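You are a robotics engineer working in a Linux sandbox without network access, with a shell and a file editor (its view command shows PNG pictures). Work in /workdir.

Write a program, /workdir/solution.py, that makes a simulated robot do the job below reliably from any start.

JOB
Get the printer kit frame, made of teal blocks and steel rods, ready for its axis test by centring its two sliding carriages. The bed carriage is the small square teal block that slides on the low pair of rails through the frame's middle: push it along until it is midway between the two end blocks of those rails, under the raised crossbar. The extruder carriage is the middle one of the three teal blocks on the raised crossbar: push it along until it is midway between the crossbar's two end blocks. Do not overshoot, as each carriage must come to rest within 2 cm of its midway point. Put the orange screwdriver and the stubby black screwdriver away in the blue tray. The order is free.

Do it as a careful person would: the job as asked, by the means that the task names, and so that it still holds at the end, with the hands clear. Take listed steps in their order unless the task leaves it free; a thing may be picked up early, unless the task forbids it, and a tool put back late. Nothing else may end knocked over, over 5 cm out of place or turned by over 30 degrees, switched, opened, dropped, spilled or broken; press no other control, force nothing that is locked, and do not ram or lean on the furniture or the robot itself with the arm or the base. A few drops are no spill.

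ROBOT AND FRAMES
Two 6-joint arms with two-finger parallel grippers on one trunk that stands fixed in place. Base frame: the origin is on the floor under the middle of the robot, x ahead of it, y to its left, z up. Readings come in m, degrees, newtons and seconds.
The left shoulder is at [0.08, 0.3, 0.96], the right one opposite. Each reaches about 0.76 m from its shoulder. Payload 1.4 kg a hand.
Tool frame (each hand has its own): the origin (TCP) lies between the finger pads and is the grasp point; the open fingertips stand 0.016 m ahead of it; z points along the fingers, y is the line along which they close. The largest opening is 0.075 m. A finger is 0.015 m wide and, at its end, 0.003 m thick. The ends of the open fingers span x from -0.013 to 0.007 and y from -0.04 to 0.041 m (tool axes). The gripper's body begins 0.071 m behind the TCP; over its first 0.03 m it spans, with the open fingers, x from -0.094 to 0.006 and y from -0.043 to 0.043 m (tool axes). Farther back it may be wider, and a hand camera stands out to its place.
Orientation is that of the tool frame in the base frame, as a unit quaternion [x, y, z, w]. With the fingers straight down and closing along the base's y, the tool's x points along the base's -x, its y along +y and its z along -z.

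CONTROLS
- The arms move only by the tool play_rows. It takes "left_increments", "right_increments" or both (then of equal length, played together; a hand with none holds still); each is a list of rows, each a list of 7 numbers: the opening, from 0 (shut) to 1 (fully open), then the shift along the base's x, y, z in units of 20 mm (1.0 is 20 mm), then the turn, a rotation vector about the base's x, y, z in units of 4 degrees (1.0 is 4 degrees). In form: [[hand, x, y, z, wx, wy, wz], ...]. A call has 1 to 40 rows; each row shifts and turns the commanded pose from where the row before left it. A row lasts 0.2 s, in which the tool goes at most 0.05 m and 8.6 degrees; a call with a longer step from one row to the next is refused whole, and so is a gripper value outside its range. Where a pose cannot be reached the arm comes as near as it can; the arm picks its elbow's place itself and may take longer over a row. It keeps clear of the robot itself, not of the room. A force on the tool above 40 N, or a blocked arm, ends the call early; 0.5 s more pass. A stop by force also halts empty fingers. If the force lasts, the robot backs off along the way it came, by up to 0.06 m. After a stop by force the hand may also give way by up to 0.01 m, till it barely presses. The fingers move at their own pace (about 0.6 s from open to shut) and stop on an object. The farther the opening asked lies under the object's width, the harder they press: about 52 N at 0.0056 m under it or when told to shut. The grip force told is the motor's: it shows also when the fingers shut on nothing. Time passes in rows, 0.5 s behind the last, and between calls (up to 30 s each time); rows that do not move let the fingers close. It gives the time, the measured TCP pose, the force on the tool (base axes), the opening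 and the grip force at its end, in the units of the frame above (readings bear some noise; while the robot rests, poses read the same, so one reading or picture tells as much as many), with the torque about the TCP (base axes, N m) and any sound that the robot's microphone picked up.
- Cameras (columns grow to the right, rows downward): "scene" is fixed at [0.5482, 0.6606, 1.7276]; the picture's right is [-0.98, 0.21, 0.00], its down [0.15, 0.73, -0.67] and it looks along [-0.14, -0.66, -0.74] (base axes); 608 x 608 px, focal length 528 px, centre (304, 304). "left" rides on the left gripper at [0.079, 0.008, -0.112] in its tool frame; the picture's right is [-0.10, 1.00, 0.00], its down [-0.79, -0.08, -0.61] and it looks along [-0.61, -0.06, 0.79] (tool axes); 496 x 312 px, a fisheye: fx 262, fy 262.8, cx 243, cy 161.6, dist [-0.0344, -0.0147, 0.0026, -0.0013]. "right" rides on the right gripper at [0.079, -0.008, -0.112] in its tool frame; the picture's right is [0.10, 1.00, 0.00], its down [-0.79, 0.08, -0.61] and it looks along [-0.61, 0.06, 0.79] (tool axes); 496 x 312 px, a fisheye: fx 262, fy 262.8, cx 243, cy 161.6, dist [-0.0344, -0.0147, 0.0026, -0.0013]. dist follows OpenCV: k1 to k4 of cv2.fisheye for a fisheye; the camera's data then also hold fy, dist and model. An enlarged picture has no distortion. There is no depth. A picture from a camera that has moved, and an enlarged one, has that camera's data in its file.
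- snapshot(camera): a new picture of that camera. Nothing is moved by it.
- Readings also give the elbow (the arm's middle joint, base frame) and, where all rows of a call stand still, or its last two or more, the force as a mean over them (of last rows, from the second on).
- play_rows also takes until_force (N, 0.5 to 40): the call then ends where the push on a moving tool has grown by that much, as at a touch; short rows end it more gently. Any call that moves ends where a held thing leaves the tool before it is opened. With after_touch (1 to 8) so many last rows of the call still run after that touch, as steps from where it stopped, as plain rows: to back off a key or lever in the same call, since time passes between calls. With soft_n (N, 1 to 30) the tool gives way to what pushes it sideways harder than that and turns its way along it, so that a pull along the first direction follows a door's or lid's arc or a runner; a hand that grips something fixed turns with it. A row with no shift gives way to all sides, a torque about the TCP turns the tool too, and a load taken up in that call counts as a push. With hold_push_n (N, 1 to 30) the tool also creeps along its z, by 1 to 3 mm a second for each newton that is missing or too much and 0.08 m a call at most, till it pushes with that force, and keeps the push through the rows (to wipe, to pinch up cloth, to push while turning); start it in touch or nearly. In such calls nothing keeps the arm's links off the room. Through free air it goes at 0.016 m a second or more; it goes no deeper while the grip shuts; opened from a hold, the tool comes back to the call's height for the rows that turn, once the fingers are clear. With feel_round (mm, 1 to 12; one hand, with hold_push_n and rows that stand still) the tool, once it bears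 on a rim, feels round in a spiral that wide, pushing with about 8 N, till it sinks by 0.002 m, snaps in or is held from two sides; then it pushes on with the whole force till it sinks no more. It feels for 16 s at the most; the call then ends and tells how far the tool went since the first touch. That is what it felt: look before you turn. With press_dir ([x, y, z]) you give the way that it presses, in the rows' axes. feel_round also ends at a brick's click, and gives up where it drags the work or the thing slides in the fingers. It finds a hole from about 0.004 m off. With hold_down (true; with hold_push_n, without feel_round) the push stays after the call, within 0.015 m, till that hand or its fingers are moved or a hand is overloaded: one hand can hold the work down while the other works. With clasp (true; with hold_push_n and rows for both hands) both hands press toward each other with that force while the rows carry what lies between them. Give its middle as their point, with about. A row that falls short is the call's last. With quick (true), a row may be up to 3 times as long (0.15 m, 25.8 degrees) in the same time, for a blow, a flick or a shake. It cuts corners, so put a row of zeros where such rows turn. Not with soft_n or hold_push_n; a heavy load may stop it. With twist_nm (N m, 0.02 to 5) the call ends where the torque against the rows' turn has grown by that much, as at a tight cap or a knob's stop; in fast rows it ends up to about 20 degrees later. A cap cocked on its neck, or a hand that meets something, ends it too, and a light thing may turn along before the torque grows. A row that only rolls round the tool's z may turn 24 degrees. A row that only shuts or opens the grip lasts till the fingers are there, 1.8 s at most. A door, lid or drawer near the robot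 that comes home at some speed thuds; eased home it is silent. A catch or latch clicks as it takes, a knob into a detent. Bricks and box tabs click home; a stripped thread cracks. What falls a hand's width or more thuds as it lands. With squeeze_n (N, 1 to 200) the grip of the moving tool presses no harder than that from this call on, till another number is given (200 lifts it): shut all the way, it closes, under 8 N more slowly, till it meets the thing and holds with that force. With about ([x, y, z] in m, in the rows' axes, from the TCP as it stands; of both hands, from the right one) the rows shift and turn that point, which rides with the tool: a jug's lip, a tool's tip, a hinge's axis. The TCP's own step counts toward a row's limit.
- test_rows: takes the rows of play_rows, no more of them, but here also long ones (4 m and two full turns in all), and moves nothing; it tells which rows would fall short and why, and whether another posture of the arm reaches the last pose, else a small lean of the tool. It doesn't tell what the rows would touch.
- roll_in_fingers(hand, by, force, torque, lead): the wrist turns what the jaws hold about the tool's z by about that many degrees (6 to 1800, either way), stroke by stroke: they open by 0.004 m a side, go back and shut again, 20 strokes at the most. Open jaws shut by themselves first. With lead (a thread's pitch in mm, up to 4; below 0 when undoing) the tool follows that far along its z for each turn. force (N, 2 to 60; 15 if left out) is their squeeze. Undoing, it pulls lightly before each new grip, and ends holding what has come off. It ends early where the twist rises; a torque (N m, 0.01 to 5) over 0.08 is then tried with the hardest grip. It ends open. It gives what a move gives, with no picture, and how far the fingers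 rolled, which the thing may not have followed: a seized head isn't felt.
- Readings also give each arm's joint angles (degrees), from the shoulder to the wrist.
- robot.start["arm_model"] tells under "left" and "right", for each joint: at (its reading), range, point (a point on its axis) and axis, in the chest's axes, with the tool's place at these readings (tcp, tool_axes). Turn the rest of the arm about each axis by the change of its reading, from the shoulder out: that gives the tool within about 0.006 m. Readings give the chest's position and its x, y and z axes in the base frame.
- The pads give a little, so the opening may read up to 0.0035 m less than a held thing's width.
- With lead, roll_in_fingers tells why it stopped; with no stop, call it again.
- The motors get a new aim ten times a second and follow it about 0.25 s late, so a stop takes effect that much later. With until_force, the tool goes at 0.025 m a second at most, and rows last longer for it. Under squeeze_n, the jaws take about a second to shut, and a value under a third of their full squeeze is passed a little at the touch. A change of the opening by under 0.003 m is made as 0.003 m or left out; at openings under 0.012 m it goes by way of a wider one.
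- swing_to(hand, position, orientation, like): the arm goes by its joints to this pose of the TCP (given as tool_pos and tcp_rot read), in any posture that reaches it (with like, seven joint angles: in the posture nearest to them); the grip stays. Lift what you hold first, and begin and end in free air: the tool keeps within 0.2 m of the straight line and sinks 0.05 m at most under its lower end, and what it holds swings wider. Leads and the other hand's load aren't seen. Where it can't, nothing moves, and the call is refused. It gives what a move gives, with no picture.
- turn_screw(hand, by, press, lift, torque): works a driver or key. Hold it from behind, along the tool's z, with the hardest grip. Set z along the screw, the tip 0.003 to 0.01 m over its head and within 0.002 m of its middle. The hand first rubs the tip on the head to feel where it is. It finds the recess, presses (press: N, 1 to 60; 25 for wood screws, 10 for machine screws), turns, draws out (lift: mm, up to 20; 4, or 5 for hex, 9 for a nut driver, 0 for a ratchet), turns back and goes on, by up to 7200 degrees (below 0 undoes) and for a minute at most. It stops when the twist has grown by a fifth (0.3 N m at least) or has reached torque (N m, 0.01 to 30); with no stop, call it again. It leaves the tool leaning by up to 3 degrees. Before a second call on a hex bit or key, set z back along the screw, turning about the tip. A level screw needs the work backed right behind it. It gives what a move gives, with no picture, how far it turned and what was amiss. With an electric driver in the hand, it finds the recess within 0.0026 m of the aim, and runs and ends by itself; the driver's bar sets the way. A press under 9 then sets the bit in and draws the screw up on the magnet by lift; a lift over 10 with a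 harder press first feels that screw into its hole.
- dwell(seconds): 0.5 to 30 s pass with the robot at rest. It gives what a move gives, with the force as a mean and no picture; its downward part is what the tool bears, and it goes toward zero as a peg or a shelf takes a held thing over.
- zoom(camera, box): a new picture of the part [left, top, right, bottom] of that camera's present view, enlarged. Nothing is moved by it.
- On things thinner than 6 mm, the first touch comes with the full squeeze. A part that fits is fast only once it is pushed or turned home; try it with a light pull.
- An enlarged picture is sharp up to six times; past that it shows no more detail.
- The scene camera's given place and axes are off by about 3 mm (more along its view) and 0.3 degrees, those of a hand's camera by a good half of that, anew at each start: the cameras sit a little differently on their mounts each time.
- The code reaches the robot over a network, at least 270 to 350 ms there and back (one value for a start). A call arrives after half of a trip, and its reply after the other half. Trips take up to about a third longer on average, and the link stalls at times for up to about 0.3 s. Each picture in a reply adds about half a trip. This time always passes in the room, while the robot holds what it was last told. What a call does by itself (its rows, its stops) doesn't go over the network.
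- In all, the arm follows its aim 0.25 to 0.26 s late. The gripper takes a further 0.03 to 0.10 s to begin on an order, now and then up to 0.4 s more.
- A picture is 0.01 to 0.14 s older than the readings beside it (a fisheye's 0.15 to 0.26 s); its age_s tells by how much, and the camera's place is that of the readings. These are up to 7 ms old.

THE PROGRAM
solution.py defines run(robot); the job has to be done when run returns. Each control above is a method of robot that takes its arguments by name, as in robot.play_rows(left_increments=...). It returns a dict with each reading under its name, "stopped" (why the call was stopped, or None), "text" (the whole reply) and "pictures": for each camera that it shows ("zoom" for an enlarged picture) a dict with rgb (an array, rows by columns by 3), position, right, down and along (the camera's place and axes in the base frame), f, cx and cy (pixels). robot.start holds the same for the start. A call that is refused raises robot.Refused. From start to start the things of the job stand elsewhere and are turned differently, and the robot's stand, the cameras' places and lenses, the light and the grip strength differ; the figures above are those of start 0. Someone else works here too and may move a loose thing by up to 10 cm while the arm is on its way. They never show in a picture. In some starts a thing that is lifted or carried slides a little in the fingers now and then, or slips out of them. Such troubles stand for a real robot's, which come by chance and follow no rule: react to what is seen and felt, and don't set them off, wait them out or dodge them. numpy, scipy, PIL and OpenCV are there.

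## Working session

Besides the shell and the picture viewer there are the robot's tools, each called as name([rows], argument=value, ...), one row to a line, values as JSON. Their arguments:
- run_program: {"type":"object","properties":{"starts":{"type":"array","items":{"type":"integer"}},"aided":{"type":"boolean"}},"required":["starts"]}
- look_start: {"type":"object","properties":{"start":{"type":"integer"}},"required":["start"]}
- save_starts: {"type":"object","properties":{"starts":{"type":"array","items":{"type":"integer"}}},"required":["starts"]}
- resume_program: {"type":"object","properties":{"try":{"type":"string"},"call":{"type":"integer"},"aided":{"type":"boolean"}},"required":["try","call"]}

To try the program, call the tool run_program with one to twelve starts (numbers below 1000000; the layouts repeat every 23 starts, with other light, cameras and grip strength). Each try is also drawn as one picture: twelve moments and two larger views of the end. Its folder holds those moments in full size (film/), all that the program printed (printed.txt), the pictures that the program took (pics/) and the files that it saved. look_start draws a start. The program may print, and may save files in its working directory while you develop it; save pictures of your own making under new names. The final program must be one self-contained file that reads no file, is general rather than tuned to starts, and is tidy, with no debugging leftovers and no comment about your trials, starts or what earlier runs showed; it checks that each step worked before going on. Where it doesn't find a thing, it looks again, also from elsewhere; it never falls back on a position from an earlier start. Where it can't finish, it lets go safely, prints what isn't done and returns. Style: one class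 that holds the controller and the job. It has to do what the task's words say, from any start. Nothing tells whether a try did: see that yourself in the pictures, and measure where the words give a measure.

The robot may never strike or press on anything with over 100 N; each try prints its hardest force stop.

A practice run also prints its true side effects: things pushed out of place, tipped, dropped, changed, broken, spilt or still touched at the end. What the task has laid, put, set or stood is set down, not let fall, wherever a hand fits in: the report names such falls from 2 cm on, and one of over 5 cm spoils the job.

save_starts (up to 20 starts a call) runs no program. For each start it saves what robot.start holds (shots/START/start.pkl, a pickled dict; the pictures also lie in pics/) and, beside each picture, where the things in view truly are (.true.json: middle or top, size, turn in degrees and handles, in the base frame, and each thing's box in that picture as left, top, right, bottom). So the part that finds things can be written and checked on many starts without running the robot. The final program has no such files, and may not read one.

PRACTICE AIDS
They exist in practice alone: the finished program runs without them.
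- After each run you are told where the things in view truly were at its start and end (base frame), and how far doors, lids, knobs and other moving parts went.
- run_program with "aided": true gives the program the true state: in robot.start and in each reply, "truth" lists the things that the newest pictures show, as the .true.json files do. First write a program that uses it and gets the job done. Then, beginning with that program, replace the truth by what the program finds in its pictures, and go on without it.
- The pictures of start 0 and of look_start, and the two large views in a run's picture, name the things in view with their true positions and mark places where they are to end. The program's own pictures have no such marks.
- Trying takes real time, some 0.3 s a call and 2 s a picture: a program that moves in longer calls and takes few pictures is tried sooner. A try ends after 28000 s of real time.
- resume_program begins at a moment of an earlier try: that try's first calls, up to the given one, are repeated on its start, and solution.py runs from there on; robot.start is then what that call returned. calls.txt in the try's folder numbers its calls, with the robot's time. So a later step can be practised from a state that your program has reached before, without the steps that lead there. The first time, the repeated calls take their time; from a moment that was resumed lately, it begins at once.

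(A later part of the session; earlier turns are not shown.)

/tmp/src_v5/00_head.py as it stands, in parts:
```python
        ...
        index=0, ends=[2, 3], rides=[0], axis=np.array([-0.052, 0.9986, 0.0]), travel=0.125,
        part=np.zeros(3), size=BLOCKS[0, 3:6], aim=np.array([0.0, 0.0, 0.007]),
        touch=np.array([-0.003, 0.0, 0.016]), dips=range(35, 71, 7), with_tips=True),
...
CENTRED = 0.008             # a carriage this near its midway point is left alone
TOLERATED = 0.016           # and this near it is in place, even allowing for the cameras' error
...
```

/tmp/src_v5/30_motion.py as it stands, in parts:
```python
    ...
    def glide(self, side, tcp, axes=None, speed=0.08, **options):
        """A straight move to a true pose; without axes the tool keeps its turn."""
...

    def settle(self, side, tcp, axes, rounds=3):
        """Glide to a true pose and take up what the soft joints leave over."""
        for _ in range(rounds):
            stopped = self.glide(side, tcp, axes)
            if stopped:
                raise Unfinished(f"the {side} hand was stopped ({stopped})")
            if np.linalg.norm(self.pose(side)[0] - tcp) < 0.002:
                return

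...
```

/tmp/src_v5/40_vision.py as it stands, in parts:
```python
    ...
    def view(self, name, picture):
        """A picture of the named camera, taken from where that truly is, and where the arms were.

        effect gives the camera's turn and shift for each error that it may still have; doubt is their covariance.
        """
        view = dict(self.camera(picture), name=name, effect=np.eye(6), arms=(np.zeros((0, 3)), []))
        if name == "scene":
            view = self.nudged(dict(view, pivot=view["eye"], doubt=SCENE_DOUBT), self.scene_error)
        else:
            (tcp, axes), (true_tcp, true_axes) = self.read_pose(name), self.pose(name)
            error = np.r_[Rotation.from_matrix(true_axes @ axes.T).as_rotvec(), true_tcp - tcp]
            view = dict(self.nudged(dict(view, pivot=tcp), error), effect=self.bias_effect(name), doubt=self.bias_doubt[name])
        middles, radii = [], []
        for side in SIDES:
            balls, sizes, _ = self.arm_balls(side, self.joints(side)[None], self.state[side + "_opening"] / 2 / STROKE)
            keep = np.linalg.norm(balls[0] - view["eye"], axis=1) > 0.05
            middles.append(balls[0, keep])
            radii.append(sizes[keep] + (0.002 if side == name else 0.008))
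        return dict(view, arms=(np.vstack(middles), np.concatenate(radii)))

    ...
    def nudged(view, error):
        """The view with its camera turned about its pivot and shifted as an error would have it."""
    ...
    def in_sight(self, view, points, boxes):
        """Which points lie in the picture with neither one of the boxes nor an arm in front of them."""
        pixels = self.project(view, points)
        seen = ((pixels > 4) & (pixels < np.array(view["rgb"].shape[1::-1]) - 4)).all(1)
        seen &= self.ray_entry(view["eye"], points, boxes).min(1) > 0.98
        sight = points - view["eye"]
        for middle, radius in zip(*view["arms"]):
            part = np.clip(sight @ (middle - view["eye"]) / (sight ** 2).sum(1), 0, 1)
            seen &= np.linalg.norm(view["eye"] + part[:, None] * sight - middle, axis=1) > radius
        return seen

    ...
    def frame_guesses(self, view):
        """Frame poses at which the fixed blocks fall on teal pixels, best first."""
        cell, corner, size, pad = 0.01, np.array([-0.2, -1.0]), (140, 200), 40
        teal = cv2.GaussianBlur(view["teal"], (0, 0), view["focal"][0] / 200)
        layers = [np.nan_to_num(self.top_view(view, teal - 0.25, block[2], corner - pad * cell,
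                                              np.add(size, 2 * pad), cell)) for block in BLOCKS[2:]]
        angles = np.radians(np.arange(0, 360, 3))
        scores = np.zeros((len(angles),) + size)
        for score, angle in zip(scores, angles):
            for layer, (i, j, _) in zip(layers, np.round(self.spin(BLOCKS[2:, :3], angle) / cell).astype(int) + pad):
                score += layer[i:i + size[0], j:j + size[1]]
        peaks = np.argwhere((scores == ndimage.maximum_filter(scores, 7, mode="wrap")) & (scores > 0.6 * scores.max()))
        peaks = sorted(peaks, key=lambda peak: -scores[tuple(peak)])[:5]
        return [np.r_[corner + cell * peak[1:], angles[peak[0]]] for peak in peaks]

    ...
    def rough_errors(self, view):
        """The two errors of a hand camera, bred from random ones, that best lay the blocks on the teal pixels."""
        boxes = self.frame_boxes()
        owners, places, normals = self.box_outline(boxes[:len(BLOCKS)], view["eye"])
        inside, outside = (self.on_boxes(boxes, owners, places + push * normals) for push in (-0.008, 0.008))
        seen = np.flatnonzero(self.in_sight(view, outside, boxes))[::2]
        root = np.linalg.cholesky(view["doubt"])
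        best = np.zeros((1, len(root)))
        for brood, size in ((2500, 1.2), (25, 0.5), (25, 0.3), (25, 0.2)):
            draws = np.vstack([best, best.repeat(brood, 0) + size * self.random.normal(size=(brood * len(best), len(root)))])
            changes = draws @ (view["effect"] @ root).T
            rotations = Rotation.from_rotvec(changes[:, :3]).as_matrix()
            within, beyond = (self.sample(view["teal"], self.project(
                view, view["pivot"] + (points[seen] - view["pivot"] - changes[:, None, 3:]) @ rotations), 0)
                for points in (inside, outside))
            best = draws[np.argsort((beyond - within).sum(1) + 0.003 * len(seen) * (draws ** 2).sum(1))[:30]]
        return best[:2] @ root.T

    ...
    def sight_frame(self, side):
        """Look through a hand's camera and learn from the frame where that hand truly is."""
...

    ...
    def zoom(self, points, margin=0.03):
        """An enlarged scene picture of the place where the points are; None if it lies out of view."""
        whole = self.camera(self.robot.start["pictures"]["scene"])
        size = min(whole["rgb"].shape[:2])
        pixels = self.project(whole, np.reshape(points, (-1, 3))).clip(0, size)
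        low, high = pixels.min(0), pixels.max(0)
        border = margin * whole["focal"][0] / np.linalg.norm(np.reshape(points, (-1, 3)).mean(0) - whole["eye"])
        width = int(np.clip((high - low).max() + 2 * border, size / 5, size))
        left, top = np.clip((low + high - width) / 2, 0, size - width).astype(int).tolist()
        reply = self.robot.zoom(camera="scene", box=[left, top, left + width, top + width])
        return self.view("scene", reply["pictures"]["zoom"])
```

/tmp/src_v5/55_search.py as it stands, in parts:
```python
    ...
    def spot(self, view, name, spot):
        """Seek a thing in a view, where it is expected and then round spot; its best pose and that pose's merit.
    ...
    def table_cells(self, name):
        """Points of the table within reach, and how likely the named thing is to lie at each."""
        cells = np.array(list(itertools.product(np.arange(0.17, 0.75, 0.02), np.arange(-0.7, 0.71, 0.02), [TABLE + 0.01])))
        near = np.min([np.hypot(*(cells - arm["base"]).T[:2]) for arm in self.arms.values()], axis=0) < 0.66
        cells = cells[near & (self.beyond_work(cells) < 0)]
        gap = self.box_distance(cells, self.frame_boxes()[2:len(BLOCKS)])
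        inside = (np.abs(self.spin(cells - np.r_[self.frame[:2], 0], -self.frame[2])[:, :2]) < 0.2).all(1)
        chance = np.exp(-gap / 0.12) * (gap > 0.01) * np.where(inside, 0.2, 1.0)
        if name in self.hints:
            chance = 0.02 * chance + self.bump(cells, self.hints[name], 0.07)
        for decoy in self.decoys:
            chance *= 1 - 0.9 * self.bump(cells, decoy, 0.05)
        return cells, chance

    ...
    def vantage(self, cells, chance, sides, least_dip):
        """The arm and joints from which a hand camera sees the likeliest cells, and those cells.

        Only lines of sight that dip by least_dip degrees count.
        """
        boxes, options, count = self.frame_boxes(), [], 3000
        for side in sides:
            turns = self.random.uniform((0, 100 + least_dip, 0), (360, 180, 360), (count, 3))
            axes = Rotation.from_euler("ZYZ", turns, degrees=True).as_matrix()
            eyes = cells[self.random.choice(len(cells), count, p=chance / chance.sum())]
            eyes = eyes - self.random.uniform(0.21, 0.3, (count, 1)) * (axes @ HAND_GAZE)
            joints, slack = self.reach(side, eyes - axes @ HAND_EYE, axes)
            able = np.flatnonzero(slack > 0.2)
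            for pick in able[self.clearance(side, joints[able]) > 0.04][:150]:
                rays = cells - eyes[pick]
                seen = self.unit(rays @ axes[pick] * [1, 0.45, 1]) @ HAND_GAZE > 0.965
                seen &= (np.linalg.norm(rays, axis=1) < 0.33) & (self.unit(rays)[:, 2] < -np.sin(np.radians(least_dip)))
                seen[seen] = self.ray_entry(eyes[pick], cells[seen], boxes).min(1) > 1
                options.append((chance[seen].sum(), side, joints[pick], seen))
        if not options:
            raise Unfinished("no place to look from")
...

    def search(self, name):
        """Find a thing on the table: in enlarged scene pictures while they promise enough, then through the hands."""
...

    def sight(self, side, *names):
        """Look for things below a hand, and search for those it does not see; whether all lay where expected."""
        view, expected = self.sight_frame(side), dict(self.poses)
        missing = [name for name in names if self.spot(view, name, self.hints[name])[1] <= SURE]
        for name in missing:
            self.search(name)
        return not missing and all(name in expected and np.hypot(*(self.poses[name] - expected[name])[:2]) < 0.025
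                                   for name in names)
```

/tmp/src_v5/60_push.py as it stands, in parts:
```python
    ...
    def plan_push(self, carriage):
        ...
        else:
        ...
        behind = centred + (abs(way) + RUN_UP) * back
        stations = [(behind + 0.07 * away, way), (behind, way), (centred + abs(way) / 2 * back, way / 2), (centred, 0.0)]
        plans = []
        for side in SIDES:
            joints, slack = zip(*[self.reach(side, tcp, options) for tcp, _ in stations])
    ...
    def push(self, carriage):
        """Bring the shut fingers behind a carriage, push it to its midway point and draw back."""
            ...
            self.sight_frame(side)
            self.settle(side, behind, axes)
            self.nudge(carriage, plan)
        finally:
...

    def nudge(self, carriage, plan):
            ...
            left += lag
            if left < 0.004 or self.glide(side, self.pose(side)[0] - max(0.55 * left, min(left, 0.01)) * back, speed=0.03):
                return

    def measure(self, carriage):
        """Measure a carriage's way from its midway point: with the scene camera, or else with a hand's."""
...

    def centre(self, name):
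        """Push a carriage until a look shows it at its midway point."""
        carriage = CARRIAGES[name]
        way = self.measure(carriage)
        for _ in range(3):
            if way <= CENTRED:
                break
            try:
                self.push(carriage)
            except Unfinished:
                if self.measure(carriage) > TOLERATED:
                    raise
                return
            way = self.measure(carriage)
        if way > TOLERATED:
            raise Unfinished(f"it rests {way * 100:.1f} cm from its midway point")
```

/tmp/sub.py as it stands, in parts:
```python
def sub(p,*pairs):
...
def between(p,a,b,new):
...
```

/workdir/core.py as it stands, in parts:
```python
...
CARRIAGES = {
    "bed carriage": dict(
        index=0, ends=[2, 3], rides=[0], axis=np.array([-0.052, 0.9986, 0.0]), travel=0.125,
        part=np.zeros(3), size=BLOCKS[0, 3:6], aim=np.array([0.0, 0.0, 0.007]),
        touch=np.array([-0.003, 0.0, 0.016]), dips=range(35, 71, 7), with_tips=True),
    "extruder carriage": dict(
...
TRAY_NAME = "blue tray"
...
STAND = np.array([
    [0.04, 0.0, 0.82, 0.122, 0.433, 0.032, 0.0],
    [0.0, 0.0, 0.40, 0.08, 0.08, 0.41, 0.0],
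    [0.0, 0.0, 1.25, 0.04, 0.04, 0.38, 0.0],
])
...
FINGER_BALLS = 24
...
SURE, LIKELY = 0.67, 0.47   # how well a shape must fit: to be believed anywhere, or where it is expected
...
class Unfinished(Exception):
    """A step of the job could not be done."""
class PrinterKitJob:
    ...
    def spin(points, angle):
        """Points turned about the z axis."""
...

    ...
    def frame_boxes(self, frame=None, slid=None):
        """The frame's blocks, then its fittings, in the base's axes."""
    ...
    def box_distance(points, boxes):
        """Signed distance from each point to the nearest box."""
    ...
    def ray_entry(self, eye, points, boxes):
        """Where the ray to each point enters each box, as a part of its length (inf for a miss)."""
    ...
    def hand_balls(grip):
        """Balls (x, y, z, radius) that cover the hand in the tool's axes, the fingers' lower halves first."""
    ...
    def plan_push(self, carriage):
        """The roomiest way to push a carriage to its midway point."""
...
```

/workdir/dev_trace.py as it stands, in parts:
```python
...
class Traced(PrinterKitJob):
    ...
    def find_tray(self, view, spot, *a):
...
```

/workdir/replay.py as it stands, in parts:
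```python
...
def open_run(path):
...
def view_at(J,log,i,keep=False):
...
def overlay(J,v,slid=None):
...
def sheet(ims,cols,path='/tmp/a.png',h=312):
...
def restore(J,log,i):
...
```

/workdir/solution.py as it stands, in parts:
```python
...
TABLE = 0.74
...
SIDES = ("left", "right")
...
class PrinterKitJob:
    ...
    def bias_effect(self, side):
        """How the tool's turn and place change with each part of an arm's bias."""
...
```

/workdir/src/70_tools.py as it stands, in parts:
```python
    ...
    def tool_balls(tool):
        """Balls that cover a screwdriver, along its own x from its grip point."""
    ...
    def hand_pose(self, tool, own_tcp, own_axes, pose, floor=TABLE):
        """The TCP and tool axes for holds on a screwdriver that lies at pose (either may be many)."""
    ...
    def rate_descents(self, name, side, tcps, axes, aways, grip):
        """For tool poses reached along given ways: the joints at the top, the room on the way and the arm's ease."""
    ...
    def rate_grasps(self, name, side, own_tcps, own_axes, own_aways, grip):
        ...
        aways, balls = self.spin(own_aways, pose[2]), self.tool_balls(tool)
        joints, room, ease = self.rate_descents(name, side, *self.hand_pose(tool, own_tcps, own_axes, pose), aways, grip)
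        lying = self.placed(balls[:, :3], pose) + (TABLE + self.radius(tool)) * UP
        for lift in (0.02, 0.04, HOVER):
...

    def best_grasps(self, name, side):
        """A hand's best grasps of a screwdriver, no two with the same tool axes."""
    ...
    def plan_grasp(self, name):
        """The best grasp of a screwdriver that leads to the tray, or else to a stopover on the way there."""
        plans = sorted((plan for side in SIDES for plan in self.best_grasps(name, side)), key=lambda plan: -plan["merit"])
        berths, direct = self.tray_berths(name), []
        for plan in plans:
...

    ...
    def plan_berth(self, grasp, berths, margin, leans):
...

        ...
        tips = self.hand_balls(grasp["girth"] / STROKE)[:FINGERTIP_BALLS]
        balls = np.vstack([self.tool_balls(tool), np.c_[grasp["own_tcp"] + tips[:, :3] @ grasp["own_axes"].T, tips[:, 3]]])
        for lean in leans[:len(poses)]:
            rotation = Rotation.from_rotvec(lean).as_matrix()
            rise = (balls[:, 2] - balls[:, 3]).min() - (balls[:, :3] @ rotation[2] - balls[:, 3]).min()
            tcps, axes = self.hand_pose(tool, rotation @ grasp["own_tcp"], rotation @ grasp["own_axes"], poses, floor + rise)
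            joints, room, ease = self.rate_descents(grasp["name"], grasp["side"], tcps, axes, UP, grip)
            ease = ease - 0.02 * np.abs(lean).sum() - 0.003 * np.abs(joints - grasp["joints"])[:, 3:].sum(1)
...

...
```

View /tmp/a.png

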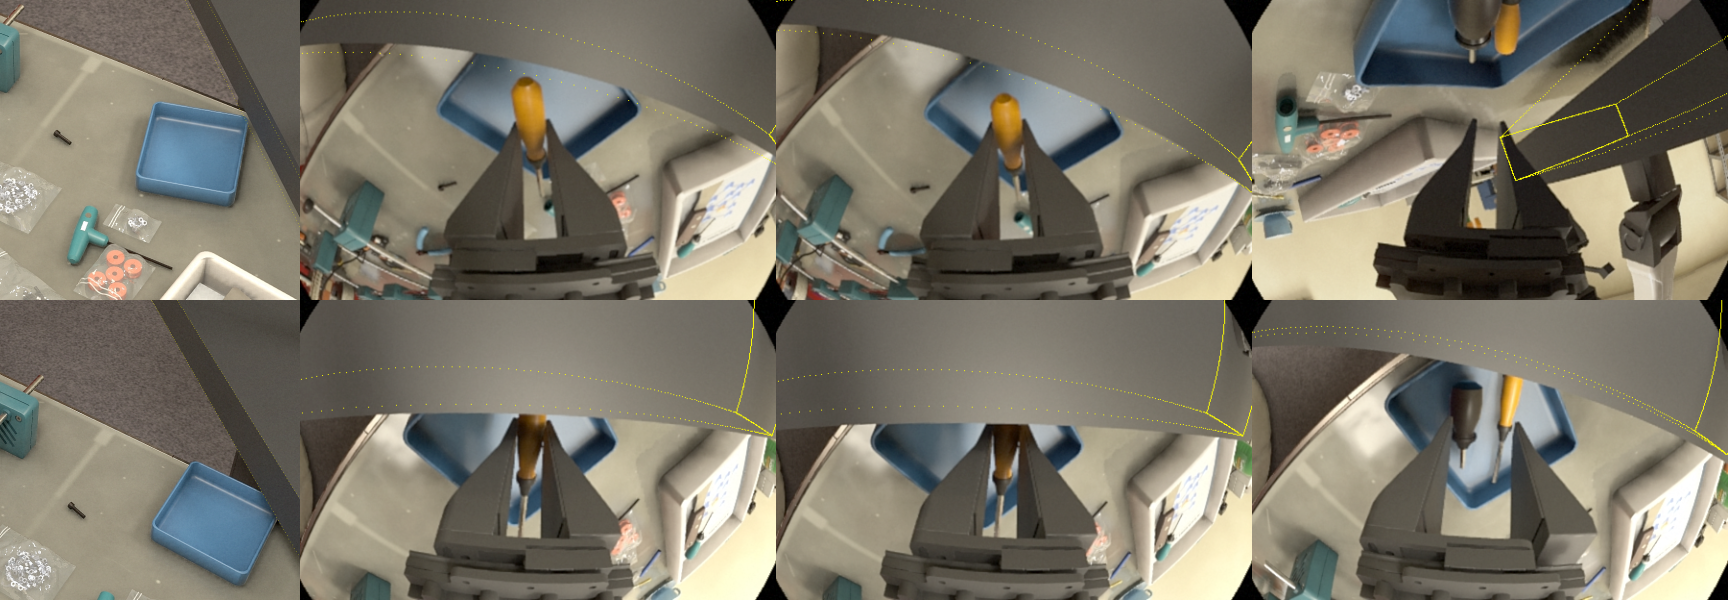

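```bash
cd /workdir && python3 - <<'E'
import sys; sys.path.insert(0,'/tmp')
from sub import *
sub('src/40_vision.py',
('''        """Which points lie in the picture with neither one of the boxes nor an arm in front of them."""''',
 '''        """Which points lie in the picture with neither one of the boxes nor the robot in front of them."""'''),
('''self.ray_entry(view["eye"], points, boxes).min(1) > 0.98''','''self.ray_entry(view["eye"], points, np.vstack([boxes, STAND])).min(1) > 0.98'''))
sub('src/55_search.py',
('''boxes, options, count = self.frame_boxes(), [], 3000''','''boxes, options, count = np.vstack([self.frame_boxes(), STAND]), [], 3000'''))
between('src/55_search.py','    def sight(self, side, *names):',None,'''    def sight(self, side, *names):
        """Look for things below a hand, and search for those it does not see.

        Returns whether all lie where they were expected, with the hand still over them.
        """
        view, expected, joints = self.sight_frame(side), dict(self.poses), self.joints(side)
        for name in [name for name in names if self.spot(view, name, self.hints[name])[1] <= SURE]:
            self.search(name)
        strayed = [name not in expected or np.hypot(*(self.poses[name] - expected[name])[:2]) > 0.025 for name in names]
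        return not any(strayed) and np.abs(self.joints(side) - joints).max() < 0.05
''')
E
./build.sh dev_log.py dev_trace.py; cat build.sh; sed -n 1,22p runs/020_start144/trace.txt | cut -c1-170
cat > /tmp/s.py <<'E'
from replay import *
import re
for run in ('020_start141','020_start146'):
    J,log=open_run(run)
    idx=sorted({(int(l.split()[0]),l.split()[2]) for l in open(f'runs/{run}/trace.txt') if re.match(r'\s*\d+ tray [lrs] ',l)})
    out=[]
    for i,c in idx[:14]:
        v=view_at(J,log,i); p=log[i-1]['poses'].get(TRAY_NAME)
        if p is None: continue
        pose,fit,f=J.find_tray(v,p,0.02); out.append(f"{c}{fit:.2f}({f['met']}/{f['due']})")
    print(run,*out)
J,log=open_run('020_start144')
ims=[]
for i in range(5,14):
    if log[i-1]['call']!='play_rows':
        v=view_at(J,log,i); ims.append(overlay(J,v))
sheet(ims,3,h=420)
E
python3 /tmp/s.py
```

```text
#!/bin/bash
# core.py = all parts; solution.py = core + optional dev tail
cd /workdir; cat src/[0-8]*.py > core.py
if [ -n "$1" ]; then cat core.py "$@" > solution.py; else cat core.py src/99_tail.py > solution.py; fi
  2 travel l [63, 556, 946] t 8
  3 travel r [63, -560, 954] t 15
  4 gauge s 0 True [75, 88] -> [75, 88] 136/149 d0.1[0, -1, 0] sd[2, 2, 3] slid[75, 88]+-[1.8, 1.4]
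  4 PUSH 0 left
  5 grip l 0.0 0 38.8
  6 travel l [594, 310, 917] t 25
  7 sight l 187/229 d3.8[4, -1, -11] sd[1, 1, 1] slid[77, 88]+-[1.7, 4.0] sh[3, -1, -11] tw[-1.4, 3.5, -0.2]
  8   glide l [10, -7, -32] off [1, 1, 0] z 874 F [-1, 0, 1] 
  9 sight l 158/189 d0.1[0, 0, 0] sd[1, 1, 1] slid[75, 88]+-[2.1, 4.0] sh[4, -1, -11] tw[-1.5, 3.4, -0.3]
 10   glide l [11, -4, -34] off [-4, -1, 5] z 846 F [1, 1, 0] stopped in row 4 (left hand): the force on the tool passed its limit at 40 N (the readings are from after th
 10 UNFINISHED the left hand was stopped (stopped in row 4 (left hand): the force on the tool passed its limit at 40 N (the readings are from after the stop); the command
 11   glide l [0, 0, 0] off [0, 0, 0] z 846 F [0, 0, 1] 
 12   glide l [-24, 5, 66] off [0, -2, -8] z 903 F [4, 0, -1] 
 13   glide l [0, 2, 8] off [-1, 1, 0] z 911 F [10, 0, 0] 
 14 travel l [75, 544, 959] t 41
 15 gauge s 0 True [75, 88] -> [75, 88] 136/149 d0.0[0, -1, 0] sd[2, 2, 3] slid[75, 88]+-[1.8, 1.4]
 16 gauge s 1 True [75, 88] -> [75, 88] 284/307 d0.0[0, 0, 0] sd[2, 2, 2] slid[75, 88]+-[1.6, 1.0]
 16 PUSH 1 left
 17 grip l 0.0 0 0.0
 18 travel l [712, 389, 1023] t 51
 19 sight l 131/160 d0.6[2, 0, -3] sd[1, 1, 1] slid[75, 88]+-[4.0, 4.0] sh[23, 0, -16] tw[-2.7, -1.4, -2.6]
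 20   glide l [33, -12, 2] off [-2, 0, -1] z 1021 F [-10, -2, 2] 
020_start141 l0.68(25/25) s0.90(52/53) l0.65(24/25) s0.89(50/51) l0.65(24/25) s0.89(50/51) l0.64(23/24) s0.89(50/51) l0.65(23/23) s0.89(50/51) l0.64(23/24) s0.88(49/50) l0.67(24/24)
020_start146 r0.54(20/25) s0.77(38/42) r0.57(21/25) s0.79(39/42) r0.52(19/25) s0.76(37/41) r0.46(17/25) s0.78(38/41) r0.53(19/24) s0.78(38/41) r0.52(18/22) s0.78(38/41) r0.49(18/25)
```

View /tmp/a.png

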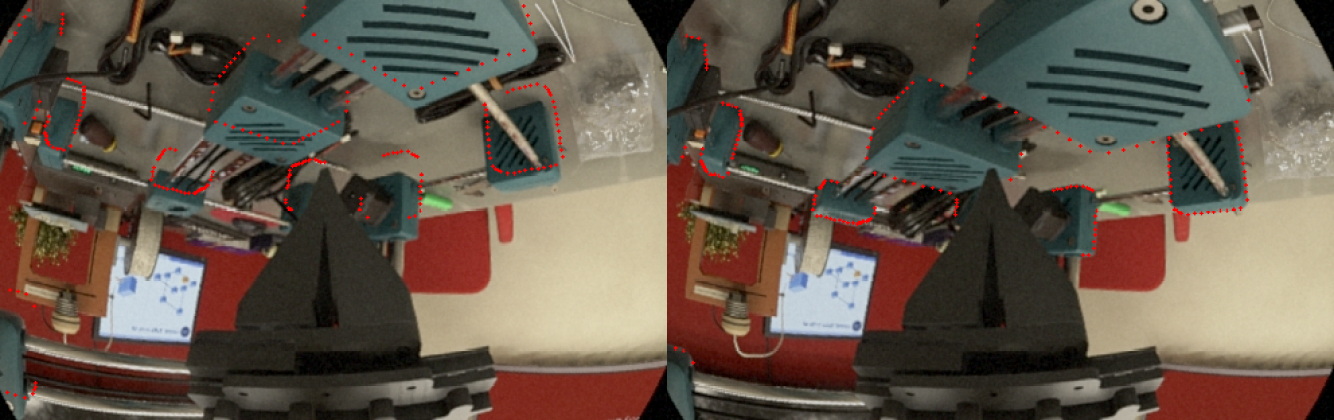

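```bash
cd /workdir && export OMP_NUM_THREADS=1 && cat > /tmp/b.py <<'E'
from replay import *
import re,glob,os
for run in sorted(os.path.basename(p) for p in glob.glob('runs/0*') if os.path.basename(p)[:3] in('018','019','020')):
    lines=open(f'runs/{run}/trace.txt').read().split('\n')
    st=[k for k,l in enumerate(lines) if 'PUSH 0' in l]
    if not st: continue
    J,log=open_run(run)
    for k in st:
        side=lines[k].split()[3]; out=[]; ns=0
        for l in lines[k+1:k+30]:
            if ' sight ' in l: ns+=1
            if 'travel' in l and ns: break
            m=re.match(r'\s*(\d+)\s+glide',l)
            if m and ns>=2:
                i=int(m.group(1)); restore(J,log,i); p,A=J.pose(side); tip=p+A@[-.003,0,.016]
                t=J.spin(tip-np.r_[J.frame[:2],0],-J.frame[2]); u=t[0]-(0.0066-0.052*(t[1]+.0188))
                if tip[2]<.855: out.append(f"{u*1000:.0f},{tip[2]*1000-800:.0f}/{J.state[side+'_ft_force'][2]:.0f}")
        print(run[4:],side[0],f"dip {np.degrees(np.arcsin(-A[2,2])):.0f}",*out[:8])
E
python3 /tmp/b.py
```

```text
start102 l dip 50 -3,30/1 -1,31/2 6,32/2 8,33/3 8,33/2 9,33/3 6,34/-0
start103 l dip 50 -1,33/1 -1,33/1 0,32/2 7,33/2 9,30/1 9,30/1 9,30/3 9,31/2
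start104 l dip 50 -4,32/2 1,34/1 1,33/2 6,28/2 8,29/2 9,29/2 9,29/1 6,30/-2
start105 r dip 49 2,35/2 3,34/2 3,34/4 6,34/2 8,34/2 10,30/1 10,30/2 10,30/2
start94 r dip 50 2,39/2 1,33/3 1,33/4 6,34/3 7,34/4 8,34/4 8,34/3 9,35/1
start96 l dip 50 -0,31/1 5,27/0 6,27/0 6,27/2 7,27/1 3,28/-1
start98 l dip 50 -3,30/1 -2,29/1 2,33/0 10,31/1 12,31/2 13,32/0 13,31/2 16,31/-2
start99 r dip 49 1,35/2 -0,32/2 5,33/2 7,33/3 8,34/2 8,34/2 9,34/0
start115 l dip 50 -2,31/2 -1,32/1 6,33/2 7,32/4 8,33/1 9,33/2 6,34/2
start116 l dip 50 0,29/2 8,26/2 9,26/1 9,27/0 10,27/1 5,28/-0
start117 r dip 49 4,36/3 4,35/4 4,35/6 8,35/7 8,36/4 8,36/5 8,36/5 8,36/2
start120 l dip 50 -2,34/1 -1,34/1 2,34/2 7,35/2 8,35/2 8,26/1 12,32/3 -21,44/-0
start129 r dip 49 3,42/0 0,33/1 4,33/3 8,33/2 9,33/2 9,33/2 10,33/3 10,34/1
start130 l dip 51 1,32/2 7,31/2 9,32/1 10,32/2 10,32/2 9,45/-1
start131 r dip 50 3,36/2 3,34/4 3,34/6 6,34/4 7,35/3 8,35/3 7,35/4 8,35/2
start132 r dip 50 2,39/2 2,34/3 2,34/3 8,34/4 8,34/3 8,34/3 8,34/4 9,35/2
start133 l dip 50 0,30/2 1,33/2 1,30/1 5,30/3 7,30/3 7,30/2 8,31/2 4,32/0
start136 r dip 50 -2,34/1 3,34/2 3,34/4 6,35/2 7,35/1 7,35/2 8,35/2 9,36/2
start137 l dip 56 1,31/0 8,28/2 9,30/1 3,4/0 -18,38/-2
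start116 l dip 50 0,28/1 2,33/0 1,33/1 6,27/0 7,27/-0 8,27/0 9,27/1 4,28/-1
start140 r dip 49 0,34/2 1,33/3 1,33/5 6,34/2 8,34/3 9,34/3 9,34/4 10,35/1
start141 l dip 50 -1,30/1 7,28/0 8,29/1 7,18/0 8,22/1 11,48/10 5,38/-1
start144 l dip 49 -3,36/0 -3,36/1
start144 l dip 44 -0,31/2 7,29/2 8,28/2 7,29/2 7,29/2 1,32/-2
start145 r dip 49 -2,32/2 -2,31/2 5,31/1 6,32/2 7,32/2 8,32/2 9,33/1
start146 l dip 56 -1,30/1 8,29/2 9,30/2 4,2/-2 -4,47/-1 -16,36/-1
start147 r dip 50 2,37/2 1,34/2 2,34/3 8,34/3 11,31/0 11,30/1 11,30/2 12,31/-1
start149 l dip 51 0,34/1 1,34/2 1,34/2 4,34/2 6,35/2 6,35/2 6,35/3 3,37/0
start152 r dip 49 1,35/1 2,35/4 3,34/6 8,35/4 13,32/2 14,31/3 14,31/1 14,31/2
start163 r dip 49 6,36/3 2,31/3 3,31/2 4,31/3 4,32/3 4,32/3 4,32/1
```

```bash
cd /workdir && export OMP_NUM_THREADS=1 && cat > /tmp/b.py <<'E'
from replay import *
import re,glob,os
seen=set()
for run in sorted(os.path.basename(p) for p in glob.glob('runs/0*') if os.path.basename(p)[:3] in('017','018','019','020'))[::-1]:
    lay=int(run.split('start')[1])%23
    if lay in seen or not os.path.exists(f'runs/{run}/trace.txt'): continue
    lines=open(f'runs/{run}/trace.txt').read().split('\n')
    st=[l for l in lines if 'PUSH 0' in l]
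    if not st: continue
    seen.add(lay)
    J,log=open_run(run); restore(J,log,int(st[0].split()[0])); 
    if len(log[int(st[0].split()[0])])>0: J.slid=log[int(st[0].split()[0])]['slid'].copy()
    c=CARRIAGES['bed carriage']; p=J.plan_push(c); A=p['axes']
    B=J.hand_balls(0.)[:FINGER_BALLS]; P=p['centred']+B[:,:3]@A.T
    rails=J.frame_boxes()[[26]]; g=J.box_distance(P,rails)-B[:,3]
    car=J.frame_boxes(slid=np.zeros(2))[[0]]; gc=J.box_distance(P,car)-B[:,3]; k=gc.argmin()
    L=J.spin(A.T,-J.frame[2]).T
    print(lay,p['side'][0],f"slid {J.slid[0]*1000:.0f} z-axis {np.round(L[:,2],2)} x-axis {np.round(L[:,0],2)} tipgap {g.min()*1000:.1f} ball {g.argmin()} contact ball {k} z {P[k,2]*1000:.0f} merit {p['merit']:.3f}")
E
python3 /tmp/b.py
```

```text
2 r slid 75 z-axis [ 0.4  -0.52 -0.75] x-axis [-0.47  0.59 -0.66] tipgap -3.7 ball 2 contact ball 0 z 837 merit 0.114
14 r slid 75 z-axis [ 0.41 -0.52 -0.75] x-axis [-0.47  0.59 -0.66] tipgap -3.7 ball 2 contact ball 0 z 837 merit 0.116
11 l slid 75 z-axis [ 0.39 -0.52 -0.75] x-axis [-0.89  0.   -0.46] tipgap -3.4 ball 3 contact ball 0 z 837 merit 0.114
9 r slid 75 z-axis [ 0.4  -0.52 -0.75] x-axis [-0.46  0.6  -0.66] tipgap -3.7 ball 2 contact ball 0 z 837 merit 0.113
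8 l slid 75 z-axis [ 0.36 -0.55 -0.75] x-axis [-0.84 -0.55  0.  ] tipgap -1.4 ball 1 contact ball 2 z 836 merit 0.103
7 r slid 75 z-axis [ 0.4  -0.52 -0.75] x-axis [-0.46  0.6  -0.66] tipgap -3.7 ball 2 contact ball 0 z 837 merit 0.115
6 l slid 75 z-axis [ 0.36 -0.55 -0.75] x-axis [-0.61  0.47 -0.63] tipgap -3.8 ball 3 contact ball 0 z 837 merit 0.117
3 l slid 75 z-axis [ 0.35 -0.55 -0.75] x-axis [-0.84 -0.54  0.  ] tipgap -1.4 ball 1 contact ball 2 z 836 merit 0.105
1 l slid 75 z-axis [ 0.36 -0.55 -0.75] x-axis [-0.84 -0.55  0.  ] tipgap -1.4 ball 1 contact ball 2 z 836 merit 0.105
22 l slid 75 z-axis [ 0.4  -0.52 -0.75] x-axis [-0.79 -0.61  0.  ] tipgap -1.4 ball 1 contact ball 2 z 836 merit 0.104
21 r slid 75 z-axis [ 0.4  -0.52 -0.75] x-axis [-0.46  0.6  -0.66] tipgap -3.7 ball 2 contact ball 0 z 837 merit 0.114
18 l slid 75 z-axis [ 0.35 -0.55 -0.75] x-axis [-0.84 -0.54  0.  ] tipgap -1.4 ball 1 contact ball 2 z 836 merit 0.106
17 r slid 75 z-axis [ 0.41 -0.51 -0.75] x-axis [-0.47  0.59 -0.66] tipgap -3.7 ball 2 contact ball 0 z 837 merit 0.113
16 r slid 75 z-axis [ 0.4  -0.52 -0.75] x-axis [-0.46  0.6  -0.66] tipgap -3.7 ball 2 contact ball 0 z 837 merit 0.114
15 l slid 75 z-axis [ 0.36 -0.55 -0.75] x-axis [-0.84 -0.55  0.  ] tipgap -1.4 ball 1 contact ball 2 z 836 merit 0.104
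5 l slid 75 z-axis [ 0.4  -0.52 -0.75] x-axis [-0.89 -0.   -0.46] tipgap -3.4 ball 3 contact ball 0 z 837 merit 0.116
0 l slid 75 z-axis [ 0.39 -0.52 -0.75] x-axis [-0.89  0.   -0.46] tipgap -3.4 ball 3 contact ball 0 z 837 merit 0.112
4 l slid 76 z-axis [ 0.36 -0.55 -0.75] x-axis [-0.84 -0.54  0.  ] tipgap -1.4 ball 1 contact ball 2 z 836 merit 0.099
13 r slid 75 z-axis [ 0.4  -0.52 -0.75] x-axis [-0.46  0.6  -0.66] tipgap -3.7 ball 2 contact ball 0 z 837 merit 0.116
12 l slid 75 z-axis [ 0.36 -0.55 -0.75] x-axis [-0.83 -0.55  0.  ] tipgap -1.4 ball 1 contact ball 2 z 836 merit 0.106
10 l slid 75 z-axis [ 0.4  -0.52 -0.75] x-axis [-0.89 -0.   -0.46] tipgap -3.4 ball 3 contact ball 0 z 837 merit 0.113
20 l slid 75 z-axis [ 0.4  -0.52 -0.75] x-axis [-0.89 -0.   -0.46] tipgap -3.4 ball 3 contact ball 0 z 837 merit 0.114
19 l slid 75 z-axis [ 0.39 -0.52 -0.75] x-axis [-0.89  0.   -0.46] tipgap -3.4 ball 3 contact ball 0 z 837 merit 0.116
```

```bash
cd /workdir && python3 - <<'E'
import sys; sys.path.insert(0,'/tmp')
from sub import *
sub('src/00_head.py',('aim=np.array([0.0, 0.0, 0.007])','aim=np.array([0.0, 0.0, 0.0085])'))
sub('src/30_motion.py',('def settle(self, side, tcp, axes, rounds=3):','def settle(self, side, tcp, axes, rounds=3, speed=0.08):'),
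 ('stopped = self.glide(side, tcp, axes)\n','stopped = self.glide(side, tcp, axes, speed)\n'))
sub('src/60_push.py',('''            self.settle(side, behind, axes)
''','''            self.settle(side, behind, axes, speed=0.02)
'''))
between('src/60_push.py','    def centre(self, name):',None,'''    def centre(self, name):
        """Push a carriage until a look shows it at its midway point."""
        carriage, trouble = CARRIAGES[name], "the pushes fell short"
        way = self.measure(carriage)
        for _ in range(3):
            if way <= CENTRED:
                break
            try:
                self.push(carriage)
            except Unfinished as reason:
                trouble = str(reason)
            way = self.measure(carriage)
        if way > TOLERATED:
            raise Unfinished(f"it rests {way * 100:.1f} cm from its midway point, since {trouble}")
''')
E
cat dev_trace.py | head -80; awk 'length>120{print FILENAME": "FNR": "length}' src/*.py
```

```text
import traceback
TRACE = []
def note(*a):
    TRACE.append(f"{len(LOG):3d} " + " ".join(str(x) for x in a))
def mm(x): return np.round(np.asarray(x) * 1000).astype(int).tolist()
def fpose(p): return None if p is None else mm(p[:2]) + [int(round(np.degrees(p[2]))) % 360]
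class Traced(PrinterKitJob):
    def hs(self, s):
        (a, A), (b, B) = self.read_pose(s), self.pose(s)
        return f"sh{mm(b - a)} tw{np.degrees(Rotation.from_matrix(A.T @ B).as_rotvec()).round(1).tolist()}"
    def register(self, view, slid, doubt):
        f = super().register(view, slid, doubt); e = view["effect"] @ f["error"]; sd = np.sqrt(np.diag(view["effect"] @ f["doubt"] @ view["effect"].T))
        self._fit = f"{f['met']}/{f['due']} d{np.degrees(np.linalg.norm(e[:3])):.1f}{mm(e[3:])} sd{mm(sd[3:])} slid{mm(f['slid'])}+-{np.round(f['spread'][3:]*1000,1).tolist()}"
        return f
    def sight_frame(self, side):
        r = super().sight_frame(side); note("sight", side[0], self._fit, self.hs(side)); return r
    def gauge(self, view, carriage):
        b = mm(self.slid); r = super().gauge(view, carriage); note("gauge", view["name"][0], carriage["index"], r, b, "->", mm(self.slid), self._fit); return r
    def find_tool(self, view, tool, spot, reach=0.15, **k):
        p, m = super().find_tool(view, tool, spot, reach, **k); LOG[-1].setdefault("finds", []).append((tool["colour"], spot, reach, p, m, {x: view[x] for x in ("eye", "axes", "arms")}))
        note("tool", view["name"][0], tool["colour"], mm(spot[:2]), reach, fpose(p), round(float(m), 2)); return p, m
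    def find_tray(self, view, spot, *a):
        r = super().find_tray(view, spot, *a); note("tray", view["name"][0], mm(spot[:2]), fpose(r[0]), round(float(r[1]), 2), mm((view['effect'] @ r[2]['error'])[3:])); return r
    def glide(self, side, tcp, axes=None, *a, **k):
        p0 = self.pose(side)[0]; r = super().glide(side, tcp, axes, *a, **k)
        note("  glide", side[0], mm(tcp - p0), "off", mm(self.pose(side)[0] - tcp), "z", mm(self.pose(side)[0][2]), "F", np.round(self.state[side + "_ft_force"]).astype(int).tolist(), r or ""); return r
    def travel(self, side, goal, *a, **k):
        r = super().travel(side, goal, *a, **k); note("travel", side[0], mm(self.pose(side)[0]), "t", round(self.state["clock"])); return r
    def sweep(self, side, path):
        try:
            return super().sweep(side, path)
        finally:
            if self.hold: note("  sweep", side[0], len(path), "zmax", mm(self.skeleton(side, path, self.bias[side])["tcp"][:, 2].max()), "open", mm(self.state[side + "_opening"]), "t", round(self.state["clock"]))
    def carry(self, berth):
        t = time.process_time(); note("CARRY", mm(berth["tcp"])); r = super().carry(berth); note("  carried cpu", round(time.process_time() - t, 1)); return r
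    def set_grip(self, side, grip):
        super().set_grip(side, grip); note("grip", side[0], round(grip, 2), mm(self.state[side + "_opening"]), self.state[side + "_grip_force"])
    def plan_push(self, c):
        p = super().plan_push(c); note("PUSH", c["index"], p["side"]); return p
    def plan_grasp(self, name):
        t = time.process_time()
        p = super().plan_grasp(name); note("GRASP", name, p["side"], p["own_axes"][:, 2].round(2), p["own_axes"][0, 0].round(1), mm(p["own_tcp"]), mm(p["girth"]), round(p["grip"], 2), p["own_away"].round(2), "stopover", p["stopover"] and fpose(p["stopover"]["pose"]), f"cpu {time.process_time()-t:.1f}"); return p
    def touch_down(self, side, rows):
        p0 = self.pose(side)[0]; t = self.state["clock"]; super().touch_down(side, rows)
        note("  touch", side[0], mm(self.pose(side)[0] - p0), "z", mm(self.pose(side)[0][2]), "F", np.round(self.state[side + "_ft_force"]).astype(int).tolist(), round(self.state["clock"] - t, 1), self.state["stopped"] or "")
    def lay(self, berth):
        note("LAY", fpose(berth["pose"]), mm(berth["tcp"]), berth["axes"][:, 2].round(2), "tray", fpose(self.poses.get(TRAY_NAME))); return super().lay(berth)
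    def search(self, name):
        note("SEARCH", name, "t", round(self.state["clock"])); return super().search(name)
    def put_away(self, name):
        note("PUT_AWAY", name, "t", round(self.state["clock"])); return super().put_away(name)
def _init(self, *a):
    Exception.__init__(self, *a); note("UNFINISHED", *a)
Unfinished.__init__ = _init
def run(robot):
    J = make(robot, Traced)
    try:
        J.run()
    except Exception:
        note(traceback.format_exc()); print(traceback.format_exc()[-600:])
    finally:
        note("END", J.state["clock"], {k: fpose(p) for k, p in J.poses.items()}, mm(J.slid))
        open("trace.txt", "w").write("\n".join(TRACE) + "\n"); dump(robot)
src/40_vision.py: 23: 126
src/40_vision.py: 186: 121
src/40_vision.py: 249: 125
src/55_search.py: 52: 123
src/60_push.py: 29: 121
src/60_push.py: 91: 123
src/70_tools.py: 84: 121
src/70_tools.py: 108: 122
src/70_tools.py: 166: 123
src/70_tools.py: 170: 125
```

```bash
cd /workdir && python3 - <<'E'
import sys; sys.path.insert(0,'/tmp')
from sub import *
sub('src/40_vision.py',
('''            view = dict(self.nudged(dict(view, pivot=tcp), error), effect=self.bias_effect(name), doubt=self.bias_doubt[name])
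''','''            view = self.nudged(dict(view, pivot=tcp), error)
            view.update(effect=self.bias_effect(name), doubt=self.bias_doubt[name])
'''),
('''        peaks = np.argwhere((scores == ndimage.maximum_filter(scores, 7, mode="wrap")) & (scores > 0.6 * scores.max()))
''','''        peaks = np.argwhere((scores == ndimage.maximum_filter(scores, 7, mode="wrap")) & (scores > 0.6 * scores.max()))
'''),
('''            draws = np.vstack([best, best.repeat(brood, 0) + size * self.random.normal(size=(brood * len(best), len(root)))])
''','''            parents = best.repeat(brood, 0)
            draws = np.vstack([best, parents + size * self.random.normal(size=parents.shape)])
'''),
('''"""An enlarged scene picture of the place where the points are; None if it lies out of view."""''','''"""An enlarged scene picture of the place where the points are."""'''))
sub('src/55_search.py',
('''        cells = np.array(list(itertools.product(np.arange(0.17, 0.75, 0.02), np.arange(-0.7, 0.71, 0.02), [TABLE + 0.01])))
''','''        ahead, aside = np.arange(0.17, 0.75, 0.02), np.arange(-0.7, 0.71, 0.02)
        cells = np.array(list(itertools.product(ahead, aside, [TABLE + 0.01])))
'''))
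sub('src/60_push.py',
('''        stations = [(behind + 0.07 * away, way), (behind, way), (centred + abs(way) / 2 * back, way / 2), (centred, 0.0)]
''','''        stations = [(behind + 0.07 * away, way), (behind, way),
                    (centred + abs(way) / 2 * back, way / 2), (centred, 0.0)]
'''),
('''            if left < 0.004 or self.glide(side, self.pose(side)[0] - max(0.55 * left, min(left, 0.01)) * back, speed=0.03):
                return
''','''            step = max(0.55 * left, min(left, 0.01))
            if left < 0.004 or self.glide(side, self.pose(side)[0] - step * back, speed=0.03):
                return
'''))
sub('src/70_tools.py',
('''        joints, room, ease = self.rate_descents(name, side, *self.hand_pose(tool, own_tcps, own_axes, pose), aways, grip)
''','''        tcps, axes = self.hand_pose(tool, own_tcps, own_axes, pose)
        joints, room, ease = self.rate_descents(name, side, tcps, axes, aways, grip)
'''),
('''        plans = sorted((plan for side in SIDES for plan in self.best_grasps(name, side)), key=lambda plan: -plan["merit"])
''','''        plans = [plan for side in SIDES for plan in self.best_grasps(name, side)]
        plans.sort(key=lambda plan: -plan["merit"])
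'''),
('''        balls = np.vstack([self.tool_balls(tool), np.c_[grasp["own_tcp"] + tips[:, :3] @ grasp["own_axes"].T, tips[:, 3]]])
''','''        tips[:, :3] = grasp["own_tcp"] + tips[:, :3] @ grasp["own_axes"].T
        balls = np.vstack([self.tool_balls(tool), tips])
'''),
('''            tcps, axes = self.hand_pose(tool, rotation @ grasp["own_tcp"], rotation @ grasp["own_axes"], poses, floor + rise)
''','''            own_tcp, own_axes = rotation @ grasp["own_tcp"], rotation @ grasp["own_axes"]
            tcps, axes = self.hand_pose(tool, own_tcp, own_axes, poses, floor + rise)
'''))
E
sed -n 185,188p src/40_vision.py; awk 'length>120{print FILENAME": "FNR": "length}' src/*.py; ./build.sh; python3 - <<'E'
import ast,re
s=open('/workdir/solution.py').read(); t=ast.parse(s)
names=[n.name for n in ast.walk(t) if isinstance(n,ast.FunctionDef)]
for n in t.body:
    if isinstance(n,ast.Assign):
        names+= [x.id for x in ast.walk(n.targets[0]) if isinstance(x,ast.Name)]
for n in set(names):
    if len(re.findall(r'\b'+n+r'\b',s))<2: print('unused',n)
for f in ast.walk(t):
    if isinstance(f,ast.FunctionDef):
        st={x.id for x in ast.walk(f) if isinstance(x,ast.Name) and isinstance(x.ctx,ast.Store)}|{a.arg for a in f.args.args}
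        ld={x.id for x in ast.walk(f) if isinstance(x,ast.Name) and isinstance(x.ctx,ast.Load)}
        u=st-ld-{'_','self'}
        if u: print(f.name,u)
E
```

```text
        unknowns, doubt, met, due = self.fit_outline(view[colour], outline, doubt, reaches, start)
        return dict(change=unknowns[:count], spread=np.sqrt(np.diag(doubt))[:count], error=unknowns[count:],
                    doubt=doubt[count:, count:], met=met, due=due, score=met - 0.3 * due, good=met >= max(20, 0.5 * due))

src/40_vision.py: 187: 121
unused __init__
frame_guesses {'score'}
```

```bash
cd /workdir && python3 - <<'E'
import sys; sys.path.insert(0,'/tmp')
from sub import *
sub('src/40_vision.py',
('''                    doubt=doubt[count:, count:], met=met, due=due, score=met - 0.3 * due, good=met >= max(20, 0.5 * due))
''','''                    doubt=doubt[count:, count:], met=met, due=due, score=met - 0.3 * due,
                    good=met >= max(20, 0.5 * due))
'''))
E
./build.sh dev_log.py dev_trace.py; python3 -c "import ast;ast.parse(open('solution.py').read())"; cp -r src /tmp/src_v6
```

```text
(no output)
```

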